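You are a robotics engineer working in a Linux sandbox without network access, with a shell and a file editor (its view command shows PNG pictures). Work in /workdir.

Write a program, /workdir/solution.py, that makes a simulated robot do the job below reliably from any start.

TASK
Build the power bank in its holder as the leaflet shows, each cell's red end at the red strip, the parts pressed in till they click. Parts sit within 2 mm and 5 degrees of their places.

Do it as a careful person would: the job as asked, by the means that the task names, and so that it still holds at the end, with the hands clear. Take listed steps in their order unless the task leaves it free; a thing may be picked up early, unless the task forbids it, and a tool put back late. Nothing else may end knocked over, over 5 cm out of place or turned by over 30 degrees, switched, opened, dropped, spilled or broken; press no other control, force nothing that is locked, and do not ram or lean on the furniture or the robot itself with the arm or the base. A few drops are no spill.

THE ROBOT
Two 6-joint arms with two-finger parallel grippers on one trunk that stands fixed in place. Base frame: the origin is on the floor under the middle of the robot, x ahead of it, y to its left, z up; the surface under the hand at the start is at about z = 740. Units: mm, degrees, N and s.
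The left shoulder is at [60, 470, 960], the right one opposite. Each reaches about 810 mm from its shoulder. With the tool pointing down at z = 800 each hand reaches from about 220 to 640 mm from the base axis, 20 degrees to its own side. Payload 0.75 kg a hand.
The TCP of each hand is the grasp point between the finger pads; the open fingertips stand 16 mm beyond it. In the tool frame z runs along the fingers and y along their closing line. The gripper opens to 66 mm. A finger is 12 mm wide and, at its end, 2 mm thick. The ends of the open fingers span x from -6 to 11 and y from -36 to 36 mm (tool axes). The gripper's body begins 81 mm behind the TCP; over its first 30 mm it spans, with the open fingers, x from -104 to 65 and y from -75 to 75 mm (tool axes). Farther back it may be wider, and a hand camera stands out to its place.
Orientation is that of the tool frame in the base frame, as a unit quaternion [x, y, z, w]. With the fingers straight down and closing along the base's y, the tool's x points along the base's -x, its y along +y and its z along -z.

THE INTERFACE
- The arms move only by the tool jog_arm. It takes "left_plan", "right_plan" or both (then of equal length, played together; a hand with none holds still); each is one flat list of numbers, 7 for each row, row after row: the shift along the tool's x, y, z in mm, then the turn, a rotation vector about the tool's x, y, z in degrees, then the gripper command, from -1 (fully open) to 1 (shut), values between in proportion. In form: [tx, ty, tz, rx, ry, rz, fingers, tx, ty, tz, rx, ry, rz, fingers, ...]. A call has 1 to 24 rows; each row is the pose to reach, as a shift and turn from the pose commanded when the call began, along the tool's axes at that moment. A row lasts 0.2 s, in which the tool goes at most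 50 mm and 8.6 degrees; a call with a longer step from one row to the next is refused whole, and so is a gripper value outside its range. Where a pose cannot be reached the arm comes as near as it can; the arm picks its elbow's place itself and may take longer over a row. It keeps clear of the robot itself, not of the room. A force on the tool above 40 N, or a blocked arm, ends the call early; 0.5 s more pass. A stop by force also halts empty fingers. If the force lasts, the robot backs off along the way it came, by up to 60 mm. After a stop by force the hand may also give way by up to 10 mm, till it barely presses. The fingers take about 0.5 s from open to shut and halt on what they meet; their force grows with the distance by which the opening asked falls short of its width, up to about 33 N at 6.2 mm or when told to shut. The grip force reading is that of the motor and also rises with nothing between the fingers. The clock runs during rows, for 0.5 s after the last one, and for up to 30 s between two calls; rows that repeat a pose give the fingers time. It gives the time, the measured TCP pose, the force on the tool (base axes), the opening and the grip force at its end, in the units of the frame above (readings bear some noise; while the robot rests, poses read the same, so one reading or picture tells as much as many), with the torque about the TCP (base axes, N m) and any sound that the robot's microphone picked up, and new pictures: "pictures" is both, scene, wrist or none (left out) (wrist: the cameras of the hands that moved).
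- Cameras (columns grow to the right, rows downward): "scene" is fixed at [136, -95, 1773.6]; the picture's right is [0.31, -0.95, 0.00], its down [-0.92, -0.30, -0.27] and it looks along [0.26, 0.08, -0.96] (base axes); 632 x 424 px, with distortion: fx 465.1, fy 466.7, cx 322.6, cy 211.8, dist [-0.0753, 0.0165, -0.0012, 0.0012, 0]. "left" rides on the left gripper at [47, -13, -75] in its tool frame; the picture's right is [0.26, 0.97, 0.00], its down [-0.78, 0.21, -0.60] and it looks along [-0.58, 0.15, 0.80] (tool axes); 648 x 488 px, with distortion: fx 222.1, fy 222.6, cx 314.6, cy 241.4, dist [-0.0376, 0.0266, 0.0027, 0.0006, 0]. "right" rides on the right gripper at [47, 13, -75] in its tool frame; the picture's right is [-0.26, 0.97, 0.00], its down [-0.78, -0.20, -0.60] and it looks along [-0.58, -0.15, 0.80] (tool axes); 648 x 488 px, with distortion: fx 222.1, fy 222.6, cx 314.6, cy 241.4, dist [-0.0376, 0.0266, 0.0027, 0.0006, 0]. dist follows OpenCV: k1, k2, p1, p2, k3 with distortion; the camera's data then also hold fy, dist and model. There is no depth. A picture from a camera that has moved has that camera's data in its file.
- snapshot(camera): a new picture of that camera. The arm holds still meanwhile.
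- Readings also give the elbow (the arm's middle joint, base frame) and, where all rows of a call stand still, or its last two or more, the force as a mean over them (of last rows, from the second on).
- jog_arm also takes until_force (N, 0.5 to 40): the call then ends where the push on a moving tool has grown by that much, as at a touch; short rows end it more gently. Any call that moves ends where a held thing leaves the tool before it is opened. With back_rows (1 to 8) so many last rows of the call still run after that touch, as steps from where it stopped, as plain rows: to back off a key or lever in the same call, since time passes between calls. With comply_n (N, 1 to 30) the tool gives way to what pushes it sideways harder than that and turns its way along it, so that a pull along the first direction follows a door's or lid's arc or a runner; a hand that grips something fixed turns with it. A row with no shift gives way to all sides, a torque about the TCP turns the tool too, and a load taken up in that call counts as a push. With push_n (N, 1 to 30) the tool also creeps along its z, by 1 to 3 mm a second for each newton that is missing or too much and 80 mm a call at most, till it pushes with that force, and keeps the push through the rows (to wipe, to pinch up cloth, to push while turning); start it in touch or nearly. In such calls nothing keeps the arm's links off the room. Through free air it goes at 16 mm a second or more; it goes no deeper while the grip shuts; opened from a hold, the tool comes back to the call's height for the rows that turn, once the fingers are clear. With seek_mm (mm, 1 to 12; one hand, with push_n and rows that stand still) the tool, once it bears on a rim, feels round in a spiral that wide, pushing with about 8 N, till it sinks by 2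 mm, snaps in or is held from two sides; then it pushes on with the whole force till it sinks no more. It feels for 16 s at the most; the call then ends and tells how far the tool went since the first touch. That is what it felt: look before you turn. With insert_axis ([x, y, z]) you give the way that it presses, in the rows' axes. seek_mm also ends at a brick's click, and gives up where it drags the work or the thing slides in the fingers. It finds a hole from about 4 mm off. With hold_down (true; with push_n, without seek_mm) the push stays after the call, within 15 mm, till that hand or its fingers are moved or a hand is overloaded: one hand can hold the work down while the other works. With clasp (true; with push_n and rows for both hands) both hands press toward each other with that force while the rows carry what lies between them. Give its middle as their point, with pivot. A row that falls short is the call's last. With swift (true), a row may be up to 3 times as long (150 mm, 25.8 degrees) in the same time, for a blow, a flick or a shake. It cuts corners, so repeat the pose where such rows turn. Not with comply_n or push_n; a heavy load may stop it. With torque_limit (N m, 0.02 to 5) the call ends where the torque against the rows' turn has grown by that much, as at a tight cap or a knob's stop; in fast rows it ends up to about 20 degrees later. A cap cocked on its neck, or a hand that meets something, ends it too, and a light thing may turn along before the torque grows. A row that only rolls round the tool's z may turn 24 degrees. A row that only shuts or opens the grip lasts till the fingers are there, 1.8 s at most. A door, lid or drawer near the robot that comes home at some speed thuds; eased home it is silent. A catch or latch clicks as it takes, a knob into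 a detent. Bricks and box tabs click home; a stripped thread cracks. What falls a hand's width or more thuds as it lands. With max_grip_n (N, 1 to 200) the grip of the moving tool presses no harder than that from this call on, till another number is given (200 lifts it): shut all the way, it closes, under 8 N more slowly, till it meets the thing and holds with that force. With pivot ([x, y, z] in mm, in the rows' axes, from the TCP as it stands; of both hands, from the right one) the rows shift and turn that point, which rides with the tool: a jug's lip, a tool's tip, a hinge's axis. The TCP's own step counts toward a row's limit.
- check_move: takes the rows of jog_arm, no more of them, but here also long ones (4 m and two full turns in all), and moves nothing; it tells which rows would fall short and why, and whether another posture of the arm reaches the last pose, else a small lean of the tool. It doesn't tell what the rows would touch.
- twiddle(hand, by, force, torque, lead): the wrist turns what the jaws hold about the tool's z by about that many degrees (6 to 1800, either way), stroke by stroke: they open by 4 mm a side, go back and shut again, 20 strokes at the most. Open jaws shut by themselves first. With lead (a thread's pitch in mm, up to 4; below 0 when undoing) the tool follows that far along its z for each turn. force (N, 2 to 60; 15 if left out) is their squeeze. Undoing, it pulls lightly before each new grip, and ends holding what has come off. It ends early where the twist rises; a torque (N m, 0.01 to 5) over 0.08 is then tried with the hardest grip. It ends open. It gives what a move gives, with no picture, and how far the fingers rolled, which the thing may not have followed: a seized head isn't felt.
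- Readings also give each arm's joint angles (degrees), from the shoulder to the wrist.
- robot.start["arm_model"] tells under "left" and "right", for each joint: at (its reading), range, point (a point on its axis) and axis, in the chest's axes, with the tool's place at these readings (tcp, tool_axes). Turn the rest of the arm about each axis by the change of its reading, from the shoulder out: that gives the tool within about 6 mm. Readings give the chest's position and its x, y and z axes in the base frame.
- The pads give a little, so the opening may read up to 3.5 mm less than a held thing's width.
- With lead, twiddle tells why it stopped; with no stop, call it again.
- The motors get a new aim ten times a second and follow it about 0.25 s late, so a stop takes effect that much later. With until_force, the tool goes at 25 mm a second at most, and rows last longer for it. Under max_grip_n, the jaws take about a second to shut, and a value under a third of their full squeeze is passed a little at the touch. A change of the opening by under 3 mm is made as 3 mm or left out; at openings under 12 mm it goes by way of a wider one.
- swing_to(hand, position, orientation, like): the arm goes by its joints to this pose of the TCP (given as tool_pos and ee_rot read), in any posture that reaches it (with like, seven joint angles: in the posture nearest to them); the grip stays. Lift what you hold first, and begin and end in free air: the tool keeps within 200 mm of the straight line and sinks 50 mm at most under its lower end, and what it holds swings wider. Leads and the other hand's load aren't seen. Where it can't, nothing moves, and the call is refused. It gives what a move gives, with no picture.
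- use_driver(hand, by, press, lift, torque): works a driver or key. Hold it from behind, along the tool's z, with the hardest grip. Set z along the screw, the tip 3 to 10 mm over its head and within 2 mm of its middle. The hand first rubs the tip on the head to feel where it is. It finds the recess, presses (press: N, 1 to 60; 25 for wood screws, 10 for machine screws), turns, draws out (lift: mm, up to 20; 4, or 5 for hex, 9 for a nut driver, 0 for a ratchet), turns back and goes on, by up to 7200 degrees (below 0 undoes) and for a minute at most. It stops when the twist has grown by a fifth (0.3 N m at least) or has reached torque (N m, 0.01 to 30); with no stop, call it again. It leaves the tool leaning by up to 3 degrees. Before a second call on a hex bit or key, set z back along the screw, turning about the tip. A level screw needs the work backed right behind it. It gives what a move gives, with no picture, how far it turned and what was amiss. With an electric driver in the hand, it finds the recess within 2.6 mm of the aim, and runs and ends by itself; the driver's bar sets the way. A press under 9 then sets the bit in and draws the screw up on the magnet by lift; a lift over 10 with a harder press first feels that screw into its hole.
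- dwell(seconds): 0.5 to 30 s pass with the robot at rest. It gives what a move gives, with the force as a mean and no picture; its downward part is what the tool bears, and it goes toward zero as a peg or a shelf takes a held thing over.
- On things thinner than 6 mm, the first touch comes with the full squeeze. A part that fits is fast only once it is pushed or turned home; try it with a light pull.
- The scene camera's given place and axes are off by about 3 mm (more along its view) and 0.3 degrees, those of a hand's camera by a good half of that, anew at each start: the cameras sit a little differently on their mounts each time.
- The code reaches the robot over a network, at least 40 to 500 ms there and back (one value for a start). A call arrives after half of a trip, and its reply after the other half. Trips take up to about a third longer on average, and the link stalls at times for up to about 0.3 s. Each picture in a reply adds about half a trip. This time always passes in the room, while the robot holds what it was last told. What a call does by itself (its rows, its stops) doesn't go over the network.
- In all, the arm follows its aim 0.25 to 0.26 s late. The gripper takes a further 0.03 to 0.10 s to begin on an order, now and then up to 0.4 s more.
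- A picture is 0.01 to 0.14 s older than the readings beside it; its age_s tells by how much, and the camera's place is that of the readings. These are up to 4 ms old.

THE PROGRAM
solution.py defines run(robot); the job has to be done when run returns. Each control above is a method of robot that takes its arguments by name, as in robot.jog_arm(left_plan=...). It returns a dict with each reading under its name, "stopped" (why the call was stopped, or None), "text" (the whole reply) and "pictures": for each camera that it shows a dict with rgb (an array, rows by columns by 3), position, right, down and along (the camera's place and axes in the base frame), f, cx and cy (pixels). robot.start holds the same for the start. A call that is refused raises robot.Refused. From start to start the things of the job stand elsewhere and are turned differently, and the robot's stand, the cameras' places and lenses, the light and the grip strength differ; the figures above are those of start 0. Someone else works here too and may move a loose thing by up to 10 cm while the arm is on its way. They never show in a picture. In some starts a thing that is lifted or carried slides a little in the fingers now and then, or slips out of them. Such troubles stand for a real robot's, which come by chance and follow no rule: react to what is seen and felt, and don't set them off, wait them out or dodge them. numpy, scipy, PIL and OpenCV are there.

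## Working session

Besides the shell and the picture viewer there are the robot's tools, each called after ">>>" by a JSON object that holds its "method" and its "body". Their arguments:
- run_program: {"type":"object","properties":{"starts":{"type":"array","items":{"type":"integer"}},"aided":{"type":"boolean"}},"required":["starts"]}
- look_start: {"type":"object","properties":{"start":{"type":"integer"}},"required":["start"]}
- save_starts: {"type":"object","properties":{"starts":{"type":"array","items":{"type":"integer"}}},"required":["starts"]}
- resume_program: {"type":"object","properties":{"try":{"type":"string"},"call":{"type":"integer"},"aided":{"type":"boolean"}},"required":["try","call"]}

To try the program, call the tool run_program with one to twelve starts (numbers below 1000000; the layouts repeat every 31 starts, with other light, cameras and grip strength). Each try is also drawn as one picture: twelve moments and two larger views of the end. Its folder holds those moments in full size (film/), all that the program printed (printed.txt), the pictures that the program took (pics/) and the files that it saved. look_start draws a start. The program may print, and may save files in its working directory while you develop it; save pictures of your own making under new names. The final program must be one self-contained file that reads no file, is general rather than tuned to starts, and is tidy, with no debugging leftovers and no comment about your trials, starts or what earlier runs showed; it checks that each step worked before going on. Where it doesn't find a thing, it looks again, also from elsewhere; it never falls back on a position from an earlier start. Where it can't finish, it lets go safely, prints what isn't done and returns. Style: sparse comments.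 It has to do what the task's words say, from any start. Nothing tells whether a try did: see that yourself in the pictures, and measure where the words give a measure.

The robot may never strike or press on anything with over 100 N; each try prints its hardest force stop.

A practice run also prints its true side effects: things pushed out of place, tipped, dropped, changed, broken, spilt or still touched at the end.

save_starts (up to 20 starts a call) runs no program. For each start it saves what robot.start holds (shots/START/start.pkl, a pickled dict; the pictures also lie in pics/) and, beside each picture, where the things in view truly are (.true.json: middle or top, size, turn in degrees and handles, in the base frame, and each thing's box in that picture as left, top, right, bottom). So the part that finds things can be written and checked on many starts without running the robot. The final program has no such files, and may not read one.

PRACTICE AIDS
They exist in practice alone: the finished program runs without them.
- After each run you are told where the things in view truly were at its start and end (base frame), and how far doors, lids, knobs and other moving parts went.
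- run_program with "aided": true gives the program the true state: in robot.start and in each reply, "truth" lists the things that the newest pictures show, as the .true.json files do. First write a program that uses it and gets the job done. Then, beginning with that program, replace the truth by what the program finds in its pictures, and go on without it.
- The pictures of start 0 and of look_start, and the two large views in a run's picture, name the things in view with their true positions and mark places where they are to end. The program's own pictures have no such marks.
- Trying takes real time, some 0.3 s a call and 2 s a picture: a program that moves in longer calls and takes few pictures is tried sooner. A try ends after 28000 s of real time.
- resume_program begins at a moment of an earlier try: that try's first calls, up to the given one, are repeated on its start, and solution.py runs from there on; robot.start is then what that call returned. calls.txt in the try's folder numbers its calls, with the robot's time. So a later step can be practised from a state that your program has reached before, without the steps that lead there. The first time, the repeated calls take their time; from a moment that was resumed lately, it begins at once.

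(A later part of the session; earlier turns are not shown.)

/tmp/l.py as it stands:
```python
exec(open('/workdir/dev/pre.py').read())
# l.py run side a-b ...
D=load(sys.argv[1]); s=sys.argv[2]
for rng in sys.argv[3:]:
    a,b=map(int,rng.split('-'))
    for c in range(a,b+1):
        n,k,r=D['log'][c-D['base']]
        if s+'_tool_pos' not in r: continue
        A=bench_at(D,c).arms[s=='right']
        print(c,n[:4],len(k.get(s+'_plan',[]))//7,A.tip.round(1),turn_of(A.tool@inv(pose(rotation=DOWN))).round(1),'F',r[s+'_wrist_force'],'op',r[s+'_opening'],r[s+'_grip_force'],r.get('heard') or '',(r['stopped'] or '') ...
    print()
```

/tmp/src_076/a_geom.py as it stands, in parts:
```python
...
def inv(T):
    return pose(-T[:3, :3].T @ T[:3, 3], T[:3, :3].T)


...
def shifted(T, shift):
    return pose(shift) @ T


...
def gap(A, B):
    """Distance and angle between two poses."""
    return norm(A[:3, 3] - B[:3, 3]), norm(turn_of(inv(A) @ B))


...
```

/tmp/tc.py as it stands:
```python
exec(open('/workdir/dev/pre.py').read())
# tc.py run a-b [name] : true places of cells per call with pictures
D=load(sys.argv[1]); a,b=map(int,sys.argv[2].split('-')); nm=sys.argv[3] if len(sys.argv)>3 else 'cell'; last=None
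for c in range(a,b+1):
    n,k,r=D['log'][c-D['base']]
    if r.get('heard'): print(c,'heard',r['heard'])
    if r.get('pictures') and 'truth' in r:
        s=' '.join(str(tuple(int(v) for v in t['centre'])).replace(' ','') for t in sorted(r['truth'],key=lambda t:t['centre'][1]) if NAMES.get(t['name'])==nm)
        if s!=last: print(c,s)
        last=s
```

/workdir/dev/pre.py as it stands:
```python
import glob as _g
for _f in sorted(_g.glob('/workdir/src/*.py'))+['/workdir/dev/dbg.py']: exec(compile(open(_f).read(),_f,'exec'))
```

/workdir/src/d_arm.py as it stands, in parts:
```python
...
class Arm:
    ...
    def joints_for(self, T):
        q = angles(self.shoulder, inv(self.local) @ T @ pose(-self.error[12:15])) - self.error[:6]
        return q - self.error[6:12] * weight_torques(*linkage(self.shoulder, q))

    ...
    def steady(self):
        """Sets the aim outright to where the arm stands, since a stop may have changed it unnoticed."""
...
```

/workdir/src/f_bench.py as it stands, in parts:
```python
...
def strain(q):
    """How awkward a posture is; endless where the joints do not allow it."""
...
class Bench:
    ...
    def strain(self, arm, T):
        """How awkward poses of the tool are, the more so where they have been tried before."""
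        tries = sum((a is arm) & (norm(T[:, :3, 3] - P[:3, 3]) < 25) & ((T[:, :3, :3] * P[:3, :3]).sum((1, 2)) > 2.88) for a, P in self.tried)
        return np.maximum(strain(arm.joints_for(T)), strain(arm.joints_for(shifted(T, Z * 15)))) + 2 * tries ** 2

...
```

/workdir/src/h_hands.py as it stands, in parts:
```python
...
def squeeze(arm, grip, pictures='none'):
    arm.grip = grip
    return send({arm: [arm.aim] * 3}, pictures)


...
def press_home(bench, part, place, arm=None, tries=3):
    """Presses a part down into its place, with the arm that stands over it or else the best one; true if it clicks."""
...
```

```bash
cd /workdir && cat src/b_models.py; python /tmp/l.py 080_start162 right 60-72 78-90;  python /tmp/l.py 080_start156 right 78-86
```

```text
# ---------------------------------------------------------------- the things of the job

MAT, PALE, BLACK, AMBER, INK = (78, 130, 133), (180, 179, 172), (66, 65, 65), (165, 120, 60), (35, 36, 36)
GREEN, CREAM, STEEL, BLUE, RED = (70, 115, 78), (215, 208, 185), (178, 178, 179), (60, 78, 145), (210, 82, 72)
MINT, YELLOW, ORANGE, WHITE = (82, 172, 120), (215, 200, 70), (215, 130, 65), (230, 229, 222)
MIRROR, CHIP, GOLD = (110, 140, 140), (80, 78, 80), (190, 160, 100)
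SIDEWAYS = pose(rotation=turn(Y * 90))
SIDES = (-1, 1)
FLOOR = 18.0
BAYS = 75.7 - 22 * np.arange(6)
SLOT, POCKET = -49.05, -70.6
SOCKETS = {'torch': (26.0, -3.83, 5.3, 6.3), 'gauge': (0.0, 7.6, 13.3, 5.75), 'button': (-24.85, 7.09, 4.8, 4.8)}


def holder_shape():
    """The origin is on the table, and the charger's pocket lies toward -y."""
    s = [prism(rounded(49.5, 109.4, 5.6), 0, 4.9, BLACK), box(-43.5, 43.5, -96.1, 96.1, 4.9, 15.5, AMBER)]
    for a in SIDES:
        s.append(box(-40, 40, a * 92.8, a * 96.1, 15.5, 20.8, AMBER))
        for b in SIDES:
            s += [prism(circle(a * 42.8, b * 103.35, 3.2, 12), 4.9, 5, WHITE), box(a * 40, a * 43.5, b * 46, b * 96.1, 15.5, 20.8, AMBER)]
    return Shape(s)


def shell_shape():
    outline = rounded(38.8, 91.7, 4.5)
    s = [prism(outline, 15.5, FLOOR, BLACK), box(-30.3, 30.3, SLOT - 1.8, SLOT + 1.8, FLOOR, FLOOR + 0.1, INK)]
    for a in SIDES:
        s += [prism([p for p in outline if a * p[0] > 35.6] + [(a * 35.56, b * 91.3) for b in SIDES], FLOOR, 25.2, BLACK),
              prism([(b * x, a * y) for b in SIDES for x, y in ((35.56, 88.5), (35.56, 91.3), (34.3, 91.7))], FLOOR, 25.2, BLACK),
              box(a * 35.56, a * 36.5, -86.4, 86.4, 25.2, 27.6, BLACK), box(-33.7, 33.7, a * 88.5, a * 89.2, 25.2, 27.6, BLACK),
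              box(-35.56, 35.56, SLOT + a * 1.8, SLOT + a * 4.4, FLOOR, 26.2, BLACK),
              box(a * 30.3, a * 35.56, SLOT - 1.8, SLOT + 1.8, FLOOR, 26.2, BLACK),
              box(a * 33.2, a * 34.7, POCKET - 16.8, POCKET + 16.4, FLOOR, 19.9, BLACK)]
        s += [box(a * 15, a * 33.2, POCKET - 0.2 + b * 15.15, POCKET - 0.2 + b * 16.6, FLOOR, 19.9, BLACK) for b in SIDES]
    for y in BAYS:
        s += [box(20.35, 27.35, y - 1, y + 1, FLOOR, FLOOR + 0.05, RED), box(22.85, 24.85, y - 3.5, y + 3.5, FLOOR, FLOOR + 0.06, RED),
              box(-24.75, -23, y - 3.55, y + 3.55, FLOOR, FLOOR + 0.05, PALE), box(-32.6, 32.6, y + 9.5, y + 12.5, FLOOR, 26.2, BLACK)]
    return Shape(s)


def charger_shape():
    s = [box(-32.85, 32.85, -14.8, 14.8, 0, 2.5, GREEN), box(-28.65, -21.25, -11.55, -4.15, 2.5, 5.5, CHIP)]
    s += [box(a * 4.72, a * 17.07, -14.2, -0.68, 2.5, 7.7, STEEL) for a in SIDES]
    return Shape(s + [wall for socket in SOCKETS.values() for wall in rim(*socket, 1.22, 2.5, 4.2, CREAM)])


def guard_shape():
    return Shape([box(-30, 30, -1.4, 1.4, 0, 17, BLUE)] +
                 [box(x - 2.55, x + 2.55, -1.5, 1.5, 10.6, 15.5, CHIP) for x in (-18, -9, 9, 18)] +
                 [box(x - 1.1, x + 1.1, -1.5, 1.5, 1.6, 5.6, GOLD) for x in range(-12, 13, 6)])


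def strip_shape(colour):
    """On white the contacts look darker or lighter with the light, so they are left out there."""
    return Shape([box(-65, 65, -1, 1, 0, 17, colour)] +
                 [prism(circle(x, 9, 4.5, 12), -1.2, 1.2, STEEL, pose(rotation=turn(X * 90))) for x in range(-55, 56, 22) if colour != WHITE])


def cell_shape():
    return Shape([prism(circle(0, 0, radius, n), a, b, colour, SIDEWAYS) for radius, n, a, b, colour in (
        (9, 24, -32.4, 24.6, MINT), (9, 24, 24.6, 32, RED), (7.4, 16, -32.5, -32.4, MIRROR), (7, 16, 32, 32.1, PALE))])


def lid_shape():
    return Shape([prism(rounded(39, 92, 5.3), 0, 13, STEEL), prism(circle(-25.1, -63.9, 5, 16), 13, 13.1, ORANGE),
                  prism(circle(26.3, -75, 4.1, 16), 13, 13.1, WHITE), box(-13, 13, -69.3, -57.5, 13, 13.1, INK)])


def tray_shape(half_x, blocks):
    """A tray with its rails and stands, each given by its middle, half size and top."""
    return Shape([prism(rounded(half_x - 0.3, 84.7, 7), 0, 6, PALE)] +
                 [box(x - a, x + a, y - b, y + b, 6, top, PALE, True) for x, y, a, b, top in blocks])


def finger_shape(side):
    """One finger in the tool's frame when the gripper is shut."""
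    def section(z, x0, x1, y0, y1):
        return [(x, side * y, z) for x in (x0, x1) for y in (y0, y1)]
    middle, knee = section(-38, -21.75, 18.5, 5.45, 25.55), section(-58, -27, 27, 7.6, 37.6)
    return Shape([Solid(section(16, -2.2, 7.7, 0, 1.9) + middle, INK),
                  Solid(middle + section(-49, -27, 27, 6.8, 36.8) + knee, INK, True),
                  Solid(section(-58, -19, 19, 7.6, 40) + section(-85, -19, 19, 9, 40), INK, True)], 2.5)


SHAPES = {'holder': holder_shape(), 'shell': shell_shape(), 'charger': charger_shape(), 'guard': guard_shape(), 'cell': cell_shape(), 'lid': lid_shape(),
          'long tray': tray_shape(150, [(x, y + s * 8, 23, 1.3, 9) for x in (-104, -6) for y in (-54, 0, 54) for s in SIDES] +
                                  [(x + s * 3.2, y, 2, 5, 12) for x in (72, 118) for y in (-44, 44) for s in SIDES]),
          'short tray': tray_shape(100, [(73.5 + s * 3.8, y, 2, 5, 12) for y in (16, 55.5) for s in SIDES] +
                                   [(0, 54, 10.5, 4.3, 11), (-60, -25, 4, 4.8, 11), (-66, 45, 3, 3, 11), (46, -48, 24, 10, 15)]),
          'red strip': strip_shape(RED), 'white strip': strip_shape(WHITE),
          'gauge': Shape([box(-13, 13, -5.4, 5.4, 0, 16, WHITE), box(-12.2, 12.2, -4.9, 4.9, 16, 16.1, INK)]),
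          'torch': Shape([box(-5, 5, -5.95, 5.95, 0, 13.75, YELLOW), prism(circle(0, 0, 4, 16), 13.75, 14, MIRROR)]),
          'button': Shape([Solid([(*c, z) for r, z in ((4, 0), (4.5, 0.5), (4.5, 16.5), (4, 17)) for c in circle(0, 0, r)], ORANGE)])}
FINGERS = [finger_shape(side) for side in SIDES]
PALM = Shape([box(-40, 40, -75, 75, -150, -81, INK, True), box(-104, 0, -28, 28, -140, -81, INK, True),
              box(30, 65, -32, 32, -110, -68, INK, True), box(-40, 40, -45, 45, -235, -150, INK, True)], 12)
60 jog_ 4 [ 541.7 -100.8  769.1] [ 18.6  18.7 -89.4] F [-0.3, 0.5, 1.4] op 0.0 25.0  
61 jog_ 3 [ 540.7 -100.9  767.1] [ 18.4  18.9 -89.2] F [-6.9, -3.5, 2.5] op 0.0 25.5  
62 jog_ 3 [ 540.5 -101.6  765.9] [ 18.5  18.9 -89.1] F [16.1, 10.1, -5.3] op 0.0 26.3  
63 jog_ 3 [ 541.5 -102.5  766.2] [ 18.5  18.8 -89.2] F [2.8, 0.7, -5.3] op 0.0 25.7  
64 jog_ 6 [ 544.5 -101.4  766. ] [ 19.5  18.4 -89.4] F [-6.1, -3.3, 3.7] op 0.0 25.7  
65 jog_ 3 [ 542.9 -101.9  762.9] [ 18.9  18.8 -89.2] F [-2.1, -1.7, 11.2] op 0.0 25.7  
66 jog_ 3 [ 542.8 -102.1  762.9] [ 18.9  18.9 -89.2] F [-4.9, -1.6, 16.8] op 0.0 25.8  
67 jog_ 3 [ 542.6 -102.4  762.9] [ 18.9  18.9 -89.1] F [3.3, 0.8, 22.5] op 0.0 25.9  
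68 jog_ 3 [ 542.6 -102.7  762.4] [ 18.8  19.  -89.3] F [-8.7, -4.6, 27.6] op 0.0 26.0 snap 
69 jog_ 2 [ 543.1 -102.2  762. ] [ 18.9  19.  -89.3] F [-11.0, -7.1, 4.8] op 0.0 25.7  
70 jog_ 8 [ 542.8 -102.6  778.6] [ 18.6  18.9 -89.5] F [1.2, 0.0, -5.7] op 0.0 25.8 pop 
71 jog_ 8 [ 542.1 -102.8  806.2] [ 18.6  19.  -89.6] F [-0.3, -0.2, -4.8] op 0.0 26.0  
72 swin 0 [ 542.1 -102.8  806.2] [ 18.6  19.  -89.6] F [0.1, -0.6, -5.1] op 0.0 25.6  

78 jog_ 24 [ 542.6 -103.3  773.7] [  17.8    1.2 -171.8] F [-11.9, -10.6, 1.5] op 0.0 25.9  
79 jog_ 2 [ 542.6 -102.7  773.3] [  17.     1.3 -171.7] F [-11.9, -10.7, 1.7] op 0.0 25.1  
80 jog_ 7 [ 541.3 -100.7  765.4] [  18.     1.1 -171.5] F [4.3, 2.3, 2.7] op 0.0 25.8  
81 jog_ 3 [ 540.1 -101.5  764.8] [  17.6    0.8 -171.7] F [11.9, 9.3, -4.4] op 0.0 25.6  
82 jog_ 3 [542.2 -99.5 767.2] [  18.3    1.5 -171.7] F [10.6, 9.7, -4.9] op 0.0 26.1  
83 jog_ 3 [ 541.6 -100.6  765.8] [  18.3    1.3 -171.6] F [13.5, 11.1, -4.4] op 0.0 25.5  
84 jog_ 6 [542.5 -99.7 764.4] [  18.5    1.7 -171.9] F [-3.1, -3.3, 2.1] op 0.0 25.6  
85 jog_ 3 [ 540.8 -101.   759.7] [  17.7    1.1 -171.9] F [-7.5, -7.3, 10.1] op 0.0 25.9  
86 jog_ 3 [ 540.9 -101.2  759.4] [  17.6    0.9 -171.8] F [-6.6, -4.1, 17.0] op 0.0 26.2  
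87 jog_ 3 [ 540.4 -101.3  758.9] [  17.5    0.9 -171.9] F [9.4, 8.5, 19.1] op 0.0 26.2 snap 
88 jog_ 2 [ 541.5 -100.5  758.7] [  17.9    1.1 -171.7] F [5.6, 5.9, 2.7] op 0.0 25.6  
89 jog_ 8 [ 540.6 -100.9  776.3] [  17.4    1.  -172.1] F [3.2, 2.6, -5.2] op 0.0 25.7  
90 jog_ 8 [ 538.5 -102.2  803.7] [  17.3    0.7 -172.4] F [-0.4, -0.4, -5.3] op 0.0 25.9  

78 jog_ 24 [ 537.  -104.3  807.1] [  6.  -13.8  42. ] F [-8.1, -5.9, 2.1] op 0.0 26.6  
79 jog_ 24 [540.6 -97.1 774.8] [-16.6  -3.4 171.9] F [-10.8, -10.6, 2.7] op 0.0 26.0  
80 jog_ 8 [538.3 -95.9 767.1] [-17.7  -3.6 172.2] F [6.1, 3.6, 1.8] op 0.0 25.7  
81 jog_ 7 [539.3 -94.7 762.7] [-17.6  -3.6 172.2] F [-7.7, -6.2, 3.3] op 0.0 26.5  
82 jog_ 3 [539.6 -94.9 760.3] [-17.6  -3.6 171.9] F [-6.5, -6.3, 11.2] op 0.0 26.1  
83 jog_ 3 [539.5 -95.3 759.7] [-17.7  -3.8 171.9] F [3.4, 2.2, 15.6] op 0.0 25.7 snap 
84 jog_ 2 [539.6 -94.9 759.7] [-17.8  -3.9 171.9] F [6.3, 5.1, 2.4] op 0.0 26.0  
85 jog_ 8 [538.7 -95.5 776.4] [-17.4  -3.4 172. ] F [1.0, 2.0, -6.0] op 0.0 25.6  
86 jog_ 8 [538.  -95.9 805.4] [-18.6  -3.3 172. ] F [-0.1, -1.5, -5.6] op 0.0 26.2  
```

```bash
cd /workdir && awk '$1>=303 && $1<=352 || $1>=679' runs/080_start163/trace.txt | cut -c1-170 | grep -v "STOCK\|picked\|bearing"; python /tmp/l.py 080_start163 left 318-327; awk '$1>=150 && $1<=175' runs/080_start162/trace.txt | cut -c1-170 | grep -v "STOCK\|picked\|bearing"; cat src/i_lid.py
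```

```text
304  look [ 0.66 -0.09 -0.75] 137
304 EXAMINE red strip True [634.6 191.5 755.1] z[-0. -0.  1.] h89 true [628 200 754] t0 y-90 746-763
304 PLAN red strip pick:l/24@-56L5 pass:l/24@-56 seat:r/40@30
306  refit [ 2.  -0.5  0.2] [-0.  0.  0.] sc 0.72 sh 0.52 [636.6 191.  755.2] z[0. 0. 1.] h-91 true [628 200 754] t0 y-90 746-763
307  refit [-0.9  0.1 -0. ] [ 0. -0. -0.] sc 0.86 sh 0.64 [635.7 191.1 755.2] z[-0. -0.  1.] h-91 true [628 200 754] t0 y-90 746-763
312  hold d [ 0.  -0.1 -0. ] [0.5 0.  0.2] sh 0.73 op 0.8 true [626 200 789] t5 y-90 781-798
312 PLAN red strip pass:l/24@-57 seat:r/40@30
317  refit [ 1.   2.2 -0.1] [ 0. -0.  0.] sc 0.75 sh 0.58 [370.1 -69.8 861.1] z[-0.  0.  1.] h-29 true [366 -67 856] t3 y-29 844-868
318  refit [-0.2 -0.3  0.1] [ 0.  0. -0.] sc 0.79 sh 0.54 [369.9 -70.1 861.1] z[-0.  0.  1.] h-29 true [366 -67 856] t3 y-29 844-868
326 SETBACK in check_grip the red strip is not in the fingers as it should be
330 PLAN red strip pass:l/24@-57 seat:r/40@30
334  refit [-0.5  0.6 -0.5] [ 0. -0.  1.] sc 0.92 sh 0.80 [430.5  73.5 857.1] z[ 0.   -0.01  1.  ] h-89 true [425  79 853] t4 y-89 840-865
335  refit [-0.3  0.4  0.1] [ 0.  0. -0.] sc 0.87 sh 0.64 [430.2  73.9 857.2] z[ 0.   -0.01  1.  ] h-90 true [425  79 852] t4 y-89 840-865
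339 SETBACK in check_grip the red strip is not in the fingers as it should be
343 PLAN red strip pass:l/24@-57 seat:r/40@30
345  refit [-1.1  0.1 -0.5] [-0. -0.  1.] sc 0.86 sh 0.83 [370.6  71.  859.3] z[-0.  0.  1.] h-90 true [365  76 856] t3 y-90 845-868
346  refit [-0.5 -0.1 -0.2] [-0. -0. -0.] sc 0.84 sh 0.66 [370.2  70.9 859. ] z[-0.  0.  1.] h-90 true [365  76 856] t3 y-90 845-868
679  pressed home cell True
679 DONE cell
680  look [ 0.07  0.01 -1.  ] 151
680 EXAMINE lid True [349.6 -21.3 764.2] z[-0.   -0.01  1.  ] h-9 true [348 -18 767] t0 y-98 760-773
680  clasp left [ 0.13 -0.41 -0.9 ] [ 0.99 -0.    0.14] [0.2 0.1 0.1 0.1 0.1 0.1 0.1 0.9 0.8]
680  clasp right [ 0.07  0.28 -0.96] [ 1.   -0.    0.07] [0. 0. 0. 0. 0. 0. 0. 0. 0.]
687  lid [-188.1   18.1   -7.8] [ 0.5 -0.6 -8.1] sh 0.79 0.00 [-2.9 61.5 19. ] [ -2.1 -59.   14.3] true [348 -18 767] t0 y-98 760-773
688  lid [-189.9   17.5   24.7] [ 0.3 -0.2 -7.8] sh 0.80 0.00 [-3.4 61.7 19.1] [ -1.9 -59.2  14.2] true [346 -18 799] t0 y-98 792-806
689  lid [-2.  -3.1 30.1] [-1.3 -0.7  1.8] sh 0.88 0.76 [-4.9 61.7 17.6] [ -1.  -59.1  14. ] true [533 -38 803] t2 y-88 794-812
690  lid [ 1.3 -0.2 17.9] [-0.8 -0.4  0.8] sh 0.87 0.78 [-5.1 61.6 17.3] [ -0.7 -59.2  14.4] true [536 -35 791] t1 y-89 782-799
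691  lid [0.1 0.3 7.4] [-0.1 -0.1  0.2] sh 0.86 0.79 [-5.1 61.5 17.3] [ -0.7 -59.1  14.2] true [535 -34 780] t1 y-90 772-787
692  lid [0.9 0.2 3.6] [ 0.4 -0.3 -0.6] sh 0.87 0.78 [-4.6 61.6 17.6] [ -1.  -58.8  13.6] true [536 -35 775] t1 y-91 767-783
696  look [ 0.5  -0.07 -0.86] 147
696  overhang [-0.5  0.1  0.4] [1.1 0.1 1.5] 0.97 true [535 -34 774] t0 y-91 767-781
706  wiped 1.0 1
707  look [ 0.74 -0.02 -0.68] 152
707  overhang [ 0.8 -1.2 -0.4] [-1.2 -1.2  1.4] 0.98 true [534 -35 774] t0 y-90 767-781
716  wiped 1.0 -1
717  look [ 0.67  0.08 -0.74] 150
717  overhang [-0.1  0.3  0.6] [-0.5  0.3  1.3] 0.98 true [534 -34 774] t0 y-90 767-781
726  load False 5 [-0.6 -1.6 -0.3] [9.8, 9.7, 29.4] 
728  look [ 0.67  0.08 -0.74] 149
728  overhang [-0.1 -0.6  0.5] [-0.4 -0.6  1.3] 0.98 true [534 -35 774] t0 y-90 767-781
739  wiped -1.0 1
740  look [ 0.72 -0.04 -0.69] 152
740  overhang [-0.  -1.8  0.3] [-0.1 -1.8  1.6] 0.97 true [535 -36 774] t0 y-91 767-781
750  wiped -1.0 -1
751  look [ 0.66  0.08 -0.74] 150
751  overhang [0.1 0.1 0.7] [-0.5  0.1  1.2] 0.99 true [535 -35 774] t0 y-90 767-781
762  load True 4 [ 0.8  0.7 -1. ] [-7.2, -7.1, 24.8] 
763 DONE lid
318 jog_ 0 [319.7 -44.2 864.1] [-31.3   9.7 147.8] F [0.0, 0.8, 1.4] op 0.8 33.1  
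319 jog_ 0 [319.7 -44.2 864.1] [-31.3   9.7 147.8] F [-1.8, 2.1, 1.4] op 0.8 32.9  
320 jog_ 0 [319.7 -44.2 864.1] [-31.3   9.7 147.8] F [-0.5, 1.6, 1.4] op 0.8 32.7  
321 jog_ 0 [319.7 -44.2 864.1] [-31.3   9.7 147.8] F [-0.8, 1.9, 1.6] op 0.8 33.1  
322 jog_ 0 [319.7 -44.2 864.1] [-31.3   9.7 147.8] F [-0.3, 1.2, 0.9] op 0.8 33.4  
323 jog_ 0 [319.7 -44.2 864.1] [-31.3   9.7 147.8] F [-1.2, 0.5, 0.7] op 0.8 32.7  
324 jog_ 0 [319.7 -44.2 864.1] [-31.3   9.7 147.8] F [-0.7, 1.5, 1.4] op 0.8 33.6  
325 jog_ 0 [319.7 -44.2 864.1] [-31.3   9.7 147.8] F [-0.2, 1.7, 1.2] op 0.8 33.0  
326 jog_ 0 [319.7 -44.2 864.1] [-31.3   9.7 147.8] F [-1.4, 1.7, 0.9] op 0.8 33.2  
327 jog_ 0 [319.7 -44.2 864.1] [-31.3   9.7 147.8] F [-1.5, 1.4, 0.6] op 0.8 33.0  

150 DONE torch
151  look [ 0.02  0.23 -0.97] 112
152  look [ 0.02 -0.23 -0.97] 126
153  look [ 0.2   0.61 -0.77] 124
153 EXAMINE gauge True [ 510.5 -202.4  751.4] z[-0.36 -0.93  0.  ] h-21 true [ 505 -202  751] t90 y-178 746-757
153 PLAN gauge pick:r/36@0 rest:r/54@0 pick:r/24@-0 seat:r/24@-0
155  refit [ 0.9 -0.3 -0.5] [-0. -0. -1.] sc 1.16 sh 0.80 [ 511.5 -202.7  750.9] z[-0.37 -0.93  0.  ] h-22 true [ 505 -202  751] t90 y-178 746-757
156  refit [-0.4  0.2 -0.6] [0. 0. 0.] sc 1.23 sh 0.82 [ 511.  -202.4  750.3] z[-0.37 -0.93  0.  ] h-21 true [ 505 -202  751] t90 y-178 746-757
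161  hold d [-0.7  0.  -0.3] [-0.  0.  0.] sh 0.95 op 24.7 true [ 505 -203  786] t90 y93 780-791
161 PLAN gauge rest:r/54@-0 pick:r/12@0 seat:r/12@0
167 PLAN gauge pick:r/12@0 seat:r/12@0
168  refit [ 1.7 -1.  -0.1] [-0.  0. -0.] sc 0.36 sh 0.72 [434.4 -53.3 780.4] z[-0.  0.  1.] h69 true [427 -54 781] t0 y159 773-790
168 SETBACK in pick the gauge is not where it was
172  look [ 0.2  -0.15 -0.97] 113
174  look [-0.11 -0.72 -0.69] 105
174 EXAMINE gauge True [433.7 -53.9 780.1] z[ 0. -0.  1.] h-110 true [427 -54 781] t0 y159 773-790
174 PLAN gauge pick:r/12@0 seat:r/12@0


# ---------------------------------------------------------------- the lid, which is too wide for one hand

CLASP = 6.0
STAND = Shape([box(-32, 32, -77, 77, -20, 11, PALE, True)], 20)


def clasp_for(bench, arm, lid, places):
    """The tool's pose in the lid's frame with the pad of the outer finger on the arm's own end of the lid."""
    options, around = [], bench.obstacles(lid)
    for tilt, lean, flip in itertools.product(range(16, 48, 4), range(-24, 25, 4), SIDES):
        z = turn(-Y * lean) @ turn(-X * tilt * arm.sign) @ -Z
        x = unit(np.cross(z, Y)) * flip
        R = np.c_[x, np.cross(z, x), z]
        T = pose((0, 92 * arm.sign, 6) - R @ (TIP + Y * OPEN / 2 * np.sign(R[1, 1]) * arm.sign), R)
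        options.append((strain(arm.joints_for(places @ T)).max() + (lean / 10) ** 2 + ((tilt - 15) / 15) ** 2 + (x[0] < 0), T))
    for cost, T in sorted(options, key=lambda option: option[0]):
        hands = [hand(P @ T, OPEN) for P in places]
        if np.isfinite(cost) and all(clearance(h[2:], around) > 5 and clearance(h[:2], around) > 1 for h in hands):
            return T
    raise GiveUp('the lid cannot be reached')


def carry(holds, poses, step=8, pictures='wrist', free=True):
    """Takes both hands through poses of the lid."""
    paths = {arm: [arm.tool] + [T @ hold for T in poses] for arm, hold in holds.items()}
    counts = [int(max(max(np.divide(gap(*tools[k:k + 2]), (step, 3))) for tools in paths.values())) + 2 for k in range(len(poses))]
    move({arm: arm.joints_for(np.array([blend(A, B, u) for A, B, n in zip(tools, tools[1:], counts) for u in np.arange(1, n + 1) / n]))
          for arm, tools in paths.items()}, pictures, free, 2)


def find_lid(bench, lid, holds, marks=()):
    """Fits the lid between the hands, corrects their poses by the marks, and gives their poses in its frame."""
    views, bodies = [bench.view(arm) for arm in bench.arms], bench.scene([lid, *marks])
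    cameras = [view.T for view in views]
    T = blend(*(arm.tool @ inv(hold) for arm, hold in holds.items()), 0.5)
    span, own = bench.arms[0].tip - bench.arms[1].tip, np.subtract(*(apply(T @ hold, TIP) for hold in holds.values()))
    lid.T = turned(T, np.degrees(np.cross(unit(own), unit(span))), apply(T, lid.shape.middle))
    for size in (1.5, 4):
        freedoms = [freedom([view], arm.tip, 0.9, 0.3) for view, arm in zip(views, bench.arms)]
        freedoms += [freedom([lid], lid.middle, size, lid.T[:3, :3].T * [[size / 2], [1.5 * size], [size / 2]])]
        freedoms += [freedom(views + [lid], lid.middle, 2, 0.6)] * bool(marks)
        Fit([(view, bodies) for view in views], freedoms, (int(10 * size), 8, 3))
        if share(lid) > 0.55:
            for arm, view, camera in zip(bench.arms, views, cameras):
                arm.local = view.T @ inv(camera) @ arm.local
            return {arm: inv(lid.T) @ arm.tool for arm in bench.arms}
    raise Setback('the lid is not between the hands')


def bear(bench, lid, force):
    """Changes the force with which the hands press on the lid's ends."""
    aims = {}
    for arm in bench.arms:
        push = -lid.T[:3, 1] * arm.sign * force
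        aims[arm] = arm.aim + np.outer(np.r_[np.linspace(0, 1, 8)[1:], 1], arm.give(arm.q, push - arm.push))
        arm.push = push
    send(aims, 'wrist')


def lay_lid(bench, lid, place):
    """Carries the lid between both hands and sets it on the shell."""
    raised, above = flat(*lid.T[:2, 3], place[2, 3] + 28, heading(lid.T[:3, 0])), shifted(place, Z * 28)
    places = np.array([lid.T, *(blend(raised, above, u) for u in np.linspace(0, 1, 7)), place])
    holds, marks = {arm: clasp_for(bench, arm, lid, places) for arm in bench.arms}, bench.landmarks()

    def backed(distance):
        return {arm: shifted(hold, Y * arm.sign * distance) for arm, hold in holds.items()}
    for arm in sorted(bench.arms, key=lambda arm: -arm.q[1]):
        arm.grip = OPEN
        bench.travel(arm, shifted(lid.T @ backed(10)[arm], Z * 30), 'wrist')
        if not take_bearing(bench, arm, [lid], 4):
            raise Setback('the lid is not where it was')
    carry(backed(6), [lid.T])
    if not all([take_bearing(bench, arm, [lid]) for arm in bench.arms]):
        raise Setback('the lid is not where it was')
    for distance in (3, 2.5, 0):
        carry(backed(distance), [lid.T], 2, 'none', distance > 0)
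    bear(bench, lid, CLASP)
    holds = find_lid(bench, lid, holds)
    if abs(lid.T[2, 3] - TABLE - 20) < 4 and gap(lid.T, place)[0] > 50:
        bench.stands.append(Body(STAND, lid.T))
    carry(holds, [shifted(lid.T, Z * 18), raised], 5)
    holds = find_lid(bench, lid, holds)
    carry(holds, [above], 10)
    for height in (16, 8, 6, 6, 6, 6):
        holds = find_lid(bench, lid, holds, marks)
        off = overhang(lid, place)
        if np.abs(off[:, :2]).max() < 1.3 and off[:, 2].max() < 10:
            break
        carry(holds, [shifted(place, Z * height)], 3)
    carry(holds, [place], 2, free=False)
    holds = find_lid(bench, lid, holds, marks)
    bear(bench, lid, 0)
    carry(backed(10), [lid.T, shifted(lid.T, Z * 28)], 4, 'none', False)


def inspect_lid(bench, lid):
    view = bench.look(lid.middle, 150, X - Z)
    camera, bench.shell.T = view.T, bench.holder.T
    Fit([(view, bench.scene([lid, bench.shell, bench.holder]))],
        [freedom([view], lid.middle, 3, 1), freedom([lid], lid.middle, (2.5, 2.5, 1), (0.5, 1, 1.5)),
         freedom([bench.shell], bench.shell.middle, (0.5, 0.5, 0), (0, 0, 0.25))], (20, 8, 4, 3))
    if share(lid) < 0.5:
        raise Setback('the lid is not on the shell')


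def wipe(bench, lid, side, end):
    """Tips a corner of the lid that hangs over down beside the shell's lip, and draws it in against that."""
    corner, inner = apply(lid.T, [(side * 29, end * 82, 13), (0, end * 53, 13)])
    arm, T = pressing(bench, [corner, inner])
    T = touch(bench, arm, T, [lid])
    for arm.push, shift in ((-4 * Z, 0), (2 * unit(inner - corner) - 4 * Z, 0.8)):
        glide(arm, shifted(T, (inner - corner) * shift), step=3, free=False)
    arm.push = np.zeros(3)
    rise(arm, 20)


def close(bench, lid, place):
    """Gets the lid onto the shell, squares it up and presses it home."""
    if np.abs(overhang(lid, bench.shell.T @ place)).max() > 9:
        lay_lid(bench, lid, bench.shell.T @ place)
    wiped = 0
    for attempt in range(9):
        inspect_lid(bench, lid)
        off = overhang(lid, bench.shell.T @ place)
        if np.abs(off).max() > 9:
            break
        if np.abs(off[:, :2]).max() > 0.9 and wiped < 2 or attempt and not wiped:
            end = int(off[:, 1].mean() > 0) if abs(off[:, 1].mean()) > 0.7 else np.abs(off[:, 0]).argmax()
            wipe(bench, lid, np.sign(off[end, 0]), SIDES[end])
            wiped += 1
        elif press(bench, *pressing(bench, [apply(lid.T, Z * 13)]), [lid]):
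            lid.seated = True
            return
        else:
            wiped = 0
    raise Setback('the lid does not click')
```

```bash
cd /workdir && python /tmp/l.py 080_start163 right 317-327 335-340 346-352; python /tmp/tc.py 080_start163 324-327 red 2>&1 | tail -5; rm -f /tmp/v.png; cat /tmp/v.py | head -20
```

```text
317 jog_ 15 [412.1 -84.  902.5] [  8.8  39.2 -28.6] F [-17.0, -11.8, -2.0] op 26.2 0.0  
318 jog_ 8 [406.2 -90.1 879.4] [ 10.1  38.7 -28. ] F [15.5, 11.9, -0.3] op 11.4 0.1  
319 jog_ 6 [399.2 -86.4 868.6] [ 10.   38.7 -28.6] F [18.1, 11.2, -2.6] op 11.4 0.0  
320 jog_ 3 [398.4 -86.6 870.8] [ 10.2  39.  -27.8] F [-1.2, 0.5, -5.0] op 11.4 0.2  
321 jog_ 6 [397.2 -85.4 865.3] [ 10.2  38.7 -28.1] F [10.1, 5.5, -0.2] op 11.4 0.0  
322 jog_ 4 [397.5 -86.2 867.2] [ 10.1  38.8 -28.2] F [-14.2, -9.7, 0.3] op 11.4 0.1  
323 jog_ 4 [395.1 -86.  862.6] [  9.9  38.9 -28.2] F [10.4, 6.3, 0.8] op 11.4 0.1  
324 jog_ 6 [397.7 -86.9 867.6] [  9.9  39.  -28.4] F [-12.6, -8.5, -0.9] op 11.4 0.1  
325 jog_ 5 [396.  -84.8 865. ] [ 10.1  38.8 -28.1] F [8.5, 4.5, -2.0] op 11.4 0.1  
326 jog_ 3 [395.7 -84.9 864.6] [ 10.1  38.8 -28.1] F [13.7, 10.3, -2.5] op 0.0 22.6  
327 jog_ 3 [395.5 -84.8 864.8] [ 10.1  38.8 -28. ] F [12.1, 8.8, -0.9] op 16.0 0.1  

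335 jog_ 11 [433.8  31.7 881.4] [ 31.9  31.7 -85.4] F [3.3, 1.1, 4.9] op 11.0 0.1  
336 jog_ 7 [429.6  39.7 865. ] [ 31.4  32.1 -85.9] F [-9.4, -9.7, 2.0] op 11.0 0.0  
337 jog_ 3 [429.7  41.7 865.7] [ 31.4  32.1 -85.5] F [-10.4, -12.0, 0.5] op 11.0 0.2  
338 jog_ 5 [430.2  44.1 860.9] [ 31.2  31.7 -85.1] F [-9.8, -10.8, 1.1] op 11.0 0.2  
339 jog_ 3 [430.7  44.3 861.3] [ 31.3  31.6 -85.2] F [-9.8, -10.9, 1.3] op 0.0 26.0  
340 jog_ 3 [431.   44.6 861.6] [ 31.4  31.6 -85.2] F [-5.5, -6.5, 2.0] op 16.0 0.1  

346 jog_ 11 [373.3  29.  879. ] [ 31.1  31.3 -85.3] F [2.0, 1.5, 3.6] op 11.0 0.0  
347 jog_ 6 [370.1  37.2 867.3] [ 31.1  30.6 -85.7] F [-6.8, -10.2, 1.9] op 11.0 0.1  
348 jog_ 5 [371.   41.1 864. ] [ 31.1  30.7 -85.8] F [-7.1, -9.2, 1.6] op 11.0 0.1  
349 jog_ 3 [370.4  41.6 864.2] [ 31.1  30.9 -85.8] F [-6.4, -9.1, 1.2] op 0.8 32.4  
350 jog_ 0 [370.4  41.6 864.2] [ 31.1  30.9 -85.8] F [-7.4, -8.3, 1.2] op 0.8 32.8  
351 jog_ 0 [370.4  41.6 864.2] [ 31.1  30.9 -85.8] F [-6.6, -7.7, 1.8] op 0.8 33.0  
352 jog_ 0 [370.4  41.6 864.2] [ 31.1  30.9 -85.8] F [-4.3, -6.5, 2.2] op 0.8 32.6  

exec(open('/workdir/dev/pre.py').read())
# usage: v.py run call,call,... [half scale cols]   (nearest earlier picture of each call)
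D=load(sys.argv[1]); base=D['base']; ims=[]; lab=[]
half=int(sys.argv[3]) if len(sys.argv)>3 else 70; sc=float(sys.argv[4]) if len(sys.argv)>4 else 3
for c in map(int,sys.argv[2].split(',')):
    while not D['log'][c-base][2].get('pictures'): c-=1
    n,k,r=D['log'][c-base]
    for side,p in r.get('pictures',{}).items():
        v=View(p,MOUNTS.get(side)); ims.append(crop(v,TIP+Z*3,half,sc) if half else cv2.resize(p['rgb'][::-1,::-1],None,fx=sc,fy=sc)); lab.append(c)
mont(ims,min(len(ims),int(sys.argv[5]) if len(sys.argv)>5 else 3),'/tmp/v.png',labels=lab)
```

```bash
cd /workdir && ./e <<'EOF'
sub(F,'''        """How awkward poses of the tool are, the more so where they have been tried before."""''','''        """How awkward poses of the tool are, the more so where they have been tried before; endless beyond a limit."""''')
sub(F,'''        return np.maximum(strain(arm.joints_for(T)), strain(arm.joints_for(shifted(T, Z * 15)))) + 2 * tries ** 2
''','''        cost = np.maximum(strain(arm.joints_for(T)), strain(arm.joints_for(shifted(T, Z * 15)))) + 2 * tries ** 2
        return np.where(cost < 40, cost, np.inf)
''')
sub(H,'''    ok = (cost < 40) & ((T''','''    ok = np.isfinite(cost) & ((T''')
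sub(H,'''    arm.held, arm.hold, arm.width = part, off @ inv(step.grip), step.width
    squeeze(arm, 0)
''','''    arm.held, arm.hold, arm.width = part, off @ inv(step.grip), step.width
    try:
        squeeze(arm, 0)
    except Setback:
        arm.steady()
''')
sub(H,'''    if gap(arm.tool, T)[0] > 35:
        bench.park''','''    if max(gap(arm.tool, T)) > 35:
        bench.park''')
sub(H,'''    """Presses a part down into its place, with the arm that stands over it or else the best one; true if it clicks."""''','''    """Presses a part down into its place, with an arm as it stands or else with the best one; true if it clicks."""''')
sub(H,'''    elif not press_home(bench, part, place, arm):''','''    elif not press_home(bench, part, place, None if part.name == 'charger' else arm):''')
EOF
grep -n "def gap" -A4 src/a_geom.py; sed -n 175,358p src/f_bench.py
```

```text
83:def gap(A, B):
84-    """Distance and angle between two poses."""
85-    return norm(A[:3, 3] - B[:3, 3]), norm(turn_of(inv(A) @ B))
86-
87-
            views.append(View(arm.reply['pictures'][arm.side], arm.mount, fingers=hand(np.eye(4), arm.opening, True)[:2]))
        Fit([(view, []) for view in views], [freedom(views, arm.mount[:3, 3], 2, 0.2)], (12, 5, 3))
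        arm.mount = views[0].T

    def find_holder(self):
        for arm, y in itertools.product(self.arms, (0, 120, -120)):
            view = self.look((490, y, TABLE), 290, arms=[arm])
            view.cover([])
            kind = KINDS['holder']
            places = candidates(kind, kind.lies, [view], [], lambda p: norm(p[:, :2] - (500, 0)) < 300, 3)
            if self.sight(arm, [flat(*T[:2, 3], TABLE, heading(T[:3, 0])) for T in places]):
                self.holder.T = view.T @ self.sightings[0][2]
                self.holder.T = flat(*self.holder.T[:2, 3], TABLE, heading(self.holder.T[:3, 0]))
                return self.calibrate()
        raise GiveUp('the holder was not found')

    def sight(self, arm, guesses=None):
        """Fits the holder in the arm's picture, to learn from it where the arm truly is."""
        view, place, fits = self.view(arm), self.holder.T, []
        starts = {mover: mover.T for mover in [view] + view.fingers}
        size, reaches = ((2.5, 0.8), (12, 5, 3)) if guesses is None else ((10, 3), (30, 12, 6, 3))
        for T in [place] if guesses is None else [G @ pose(Y * bays * 22) for G in guesses for bays in range(-2, 3)]:
            self.holder.T = self.shell.T = T
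            fit = Fit([(view, self.scene([self.holder, self.shell]))],
                      [freedom(list(starts), arm.tip, *size), freedom([self.shell], self.shell.middle, (0.4, 0.4, 0), (0, 0, 0.2))], reaches)
            if share(self.holder) > 0.5 and self.holder.support + self.shell.support > 300:
                fits.append((share(self.holder) + share(self.shell), self.sighting(fit, view)))
            for mover, start in starts.items():
                mover.T = start
        self.holder.T = self.shell.T = place
        if fits:
            self.sightings.append(max(fits, key=lambda fit: fit[0])[1])
        return bool(fits)

    def sighting(self, fit, view):
        doubt = fit.doubt(view, self.holder.middle) + np.diag([0.3] * 3 + [0.15] * 3) ** 2
        return view.arm, view.q, inv(view.T) @ self.holder.T, np.linalg.inv(np.linalg.cholesky(doubt))

    def sight_afar(self, views):
        """Carries the calibration farther out by way of the trays and the lid."""
        for name in ('short tray', 'long tray', 'lid'):
            self.seek(name, views)
        for part in self.parts:
            part.T = flat(*part.T[:3, 3], heading(part.T[:3, 0]))
        bodies = self.scene(self.things())
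        freedoms = [freedom([view] + view.fingers, view.T[:3, 3], 4, 1) for view in views]
        for view, free in zip(views, freedoms):
            Fit([(view, bodies)], [free], (14, 6))
        freedoms += [freedom([p], p.middle, (5, 5, 3 * (p.shape not in TRAYS)), (0, 0, 2)) for p in self.parts]
        fit, before = Fit([(view, bodies) for view in views], freedoms, (7, 5, 3), 400), self.holder.T
        self.sightings += [self.sighting(fit, view) for view in views]
        self.calibrate()
        for mover in self.parts + views + [finger for view in views for finger in view.fingers]:
            mover.T = self.holder.T @ inv(before) @ mover.T

    def calibrate(self):
        """Adjusts the arms' errors and the holder's place to all sightings of the holder."""
        count, start = len(ERROR_SIZES), self.holder.T
        groups = [[np.array(column) for column in zip(*(s[1:] for s in self.sightings if s[0] is arm))] for arm in self.arms]

        def holder_at(x):
            return start @ flat(30 * x[-3], 30 * x[-2], 0, 5 * x[-1])

        def misses(x):
            found = [x]
            for k, (arm, group) in enumerate(zip(self.arms, groups)):
                if group:
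                    q, relative, weight = group
                    E = arm.camera_at(q, x[k * count:(k + 1) * count] * ERROR_SIZES) @ relative @ inv(holder_at(x))
                    miss = np.c_[apply(E, self.holder.middle) - self.holder.middle, turn_of(E)]
                    found.append((weight @ miss[..., None]).ravel())
            return np.concatenate(found)
        x = np.r_[np.concatenate([arm.error / ERROR_SIZES for arm in self.arms]), 0, 0, 0]
        for _ in range(3):
            r = misses(x)
            J = np.array([(misses(x + 1e-3 * d) - r) / 1e-3 for d in np.eye(len(x))]).T
            w = np.where(np.arange(len(r)) < len(x), 1, (1 + (r / 4) ** 2) ** -0.25)
            x = x - np.linalg.lstsq(J * w[:, None], r * w, rcond=None)[0]
        for k, arm in enumerate(self.arms):
            arm.error = x[k * count:(k + 1) * count] * ERROR_SIZES
        self.holder.T = self.shell.T = holder_at(x)

    def tour(self, arm):
        """Looks at the holder in several postures."""
        self.park(self.other(arm))
        stops = (-150, 0, 130), (-90, 30, 90), (-30, -30, 110), (30, 25, 90), (90, -30, 80), (150, 10, 100)
        for roll, swing, height in stops[::1 if arm.q[5] < 0 else -1]:
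            tip = self.holder.middle + Z * (height - 15) - unit(self.holder.middle - arm.shoulder) * (1, 1, 0) * (20 + 60 * (abs(roll) < 60))
            options = np.array([arm.joints_for(pointed(arm, tip, tilt, roll, swing * s)) for tilt in range(10, 55, 5) for s in (1, 0.5, 0)])
            cost = strain(options) + np.arange(len(options)) * 0.1 + np.arange(len(options)) % 3
            if np.isfinite(cost.min()):
                self.travel(arm, options[cost.argmin()], 'wrist')
                if self.sight(arm, [self.holder.T] if sum(s[0] is arm for s in self.sightings) < 3 else None):
                    self.calibrate()

    # ------------------------------------------------------------ keeping track of the loose things

    def region(self, name):
        """Where on the table a kind of thing is looked for; the neighbour's kit and the leaflet lie beyond."""
        x, y = self.holder.T[:2, 3]
        return lambda p: (p[:, 0] > 240) & (p[:, 0] < x + 210) & (p[:, 1] > y - 470) & (p[:, 1] < y + (540 if name == 'cell' else 345))

    def take_stock(self, views):
        """Checks the known things against the views and looks in them for the missing ones."""
        for part in [p for p in self.things()[2:] if not p.seated]:
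            others, T = self.things(part), part.T
            for view in views:
                view.cover(others)
            if part.kind.marks.agreement(T[None], views)[1][0] > 0.5:
                refine(part, views, others, 2)
                if part.score < 0.35:
                    self.parts.remove(part)
        for name in list(KINDS)[1:]:
            self.seek(name, views)

    def seek(self, name, views):
        kind, (tray, rack) = KINDS[name], RACKS.get(name, (None, None))
        while wanted := kind.count - sum(p.name == name for p in self.parts):
            found = search(name, views, self.things(), None, hints=[p.T @ rack for p in self.parts if p.name == tray])
            count = len(self.parts)
            for lies in [kind.lies[:2]] + [LEANING] * (name == 'cell'):
                found = found or [p for p in search(name, views, self.things(), self.region(name), wanted, lies) if has_room(p, self.things())]
            for part in found:
                if len(self.parts) < count + wanted and has_room(part, self.things()):
                    self.parts.append(part)
            if len(self.parts) == count:
                return

    def examine(self, part):
        """Looks closely at a part, from several sides where its top has to be told; false if it is not there."""
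        kind, others, middle = part.kind, self.things(part), part.middle
        facing = part.T[:3, 1] * (1, 1, 0) * np.sign(part.T[0, 1]) * kind.thin
        view = self.look(middle, 105 + part.shape.radius / 2, facing - Z)
        found = search(part.name, [view], others, lambda p: norm((p - middle)[:, :2]) < 25 + part.shape.radius / 2, hints=[part.T])
        if found and 'strip' in part.name:  # its contacts look alike
            found = search(part.name, [view], others, None, hints=[found[0].T @ pose(X * shift) for shift in (0, -22, 22, -44, 44)])
        if not found or not has_room(found[0], [p for p in self.parts if p.seated and p.name == part.name]):
            return False
        part.T = found[0].T
        level = min((z for z in levels_of(others) if borne(part.middle[None, :2], others, z)[0]), key=lambda z: abs(z - part.foot), default=part.foot)
        if kind.small or (kind.thin or part.name == 'cell') and abs(part.T[2, 0]) < 0.04 and part.foot < level + 6 * kind.thin:
            part.T = lowered(part, view, level)
        if kind.thin:
            fits = [fit_ends(part.name, T, view, others, depth) for T in (part.T, found[0].T) for depth in (0.5, 3)]
            part.T = max(fits, key=lambda fit: fit.score - 0.02 * abs(fit.foot - level)).T
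        if part.name in ('torch', 'gauge'):
            self.find_top(part, view, level)
        return True

    def find_top(self, part, view, level):
        """Tells by looks from several sides which way round a block lies."""
        kind, others, yaw = part.kind, self.things(part), heading(max(part.T[:2, :3].T, key=norm))
        ways = [Part(part.name, flat(0, 0, 0, yaw + quarter) @ lie) for lie in kind.lies for quarter in range(0, 360, 90)]
        ways = [w for k, w in enumerate(ways) if all(gap(kind.likes(v.T, w.T), w.T)[1] > 5 for v in ways[:k])]
        (totals, outlines, signs), faced = np.zeros((3, len(ways))), []
        for way in ways:
            way.T = shifted(way.T, part.middle - way.middle)
            way.T = lowered(way, view, level)
        while True:
            for k, way in enumerate(ways):
                refine(way, [view], others, 2.5, (14, 6, 3))
                totals[k] += way.score - 0.2 * (way.T[2, 2] < -0.5)
                outlines[k] += share(way)
                signs[k] += top_shown(way, view)
                way.T = lowered(way, view, level)
            signs[outlines < 0.8 * outlines.max()] = 0  # a face in deep shade may look like the display
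            order = np.argsort(-totals - 1.5 * signs)
            part.T = ways[order[0]].T
            if len(faced) > 3 or faced and signs[order[0]] > 0.5:
                return
            sides = [ways[k].T[:3, 2] * (1, 1, 0) for k in order] + [X, Y, -X, -Y]
            faced.append(next(unit(s) for s in sides if norm(s) > 0.5 and all(unit(s) @ f < 0.7 for f in faced)))
            view = self.look(part.middle, 105, -faced[-1] - Z)
            view.cover(others)

    def look_round(self, point):
        self.take_stock([self.look(point, 190, np.r_[slant, -1]) for slant in ((0.5, 0.3), (0, -0.3))])

    def survey(self, slant=(0, 0)):
        views = []
        for arm, (x, y) in itertools.product(self.arms, ((110, 40), (90, 230), (-120, 260), (-140, 40))):
            arm.grip = arm.grip if arm.held else OPEN
            with contextlib.suppress(Setback):
                views.append(self.look(self.holder.T[:3, 3] + (x, y * arm.sign, 0), 230, np.r_[slant, -1], None if arm.held else [arm]))
```

```bash
cd /workdir && ./mk r1 "loud=0,fails=14" && cat dev/r1.py dev/rec.py | head -80
```

```text
_run=run
def run(robot):
    robot=Rec(robot); VERB[0]=CFG.get('v',2); LOUD[0]=CFG.get('loud',0)
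    try: _run(robot)
    except Exception: crash()
    finally: finish()


import pickle, time, os, copy, glob
np.set_printoptions(precision=2, suppress=True, linewidth=200)
LOG = []; STATES = {}; BENCH = []; BASE = [0]
def calls(): return BASE[0] + len(LOG) - 1
def light(r):
    r = dict(r, pictures={c: dict(p, rgb=None) for c, p in r.get('pictures', {}).items()}, text='')
    if 'truth' in r: r['truth'] = [{k: t[k] for k in ('name', 'centre', 'yaw', 'tilt', 'foot_top_z')} for t in r['truth']]
    return r
class Rec:
    def __init__(s, r): s.r = r; s.start = r.start; s.Refused = r.Refused; LOG.append(('start', {}, r.start))
    def __getattr__(s, n):
        def f(**k):
            if BENCH: STATES[calls()] = state(BENCH[0])
            x = getattr(s.r, n)(**k)
            if n != 'check_move': LOG.append((n, k, light(x)))
            return x
        return f
def dump(**k):
    if BENCH: STATES[calls()] = state(BENCH[0])
    pickle.dump(STATES, open('states.pkl', 'wb'))
    pickle.dump(dict(k, log=LOG, base=BASE[0]), open('log.pkl', 'wb'))
def state(b):
    return dict(calls=calls(), clicks=b.link.clicks, holder=b.holder.T, shell=b.shell.T, sight=[(s[0].side, *s[1:]) for s in b.sightings], parts=[(p.name, p.T, p.seated) for p in b.parts], sided=[len(p.symmetries) < len(p.kind.symmetries) for p in b.parts],
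              arms=[dict({k: copy.deepcopy(v) for k, v in a.__dict__.items() if k not in ('reply', 'link', 'held')}, held=b.parts.index(a.held) if a.held in b.parts else None) for a in b.arms])
def restore(b, st):
    b.holder.T = st['holder']; b.shell.T = st.get('shell', st['holder']); b.sightings = [(b.arms[s[0] == 'right'], *s[1:]) for s in st['sight']]
    b.parts = [Part(n, T) for n, T, _ in st['parts']]
    for p, (_, _, s) in zip(b.parts, st['parts']): p.seated = s
    b.link.clicks = st.get('clicks', sum(p.seated and not p.kind.thin for p in b.parts))
    for p, s in zip(b.parts, st.get('sided', [])): p.symmetries = p.symmetries[::1 + s]
    for a, d in zip(b.arms, st['arms']): a.__dict__.update(copy.deepcopy(d)); a.held = None if d['held'] is None else b.parts[d['held']]
def resumed(robot, run, call):
    b = Bench(robot); d = glob.glob('/workdir/runs/%03d_*' % run if isinstance(run, int) else '/workdir/runs/' + run)[0]
    st = pickle.load(open(d + '/states.pkl', 'rb'))[call] if isinstance(call, int) else pickle.load(open(d + '/' + call + '.pkl', 'rb'))
    restore(b, st); BASE[0] = st['calls']; return b
```

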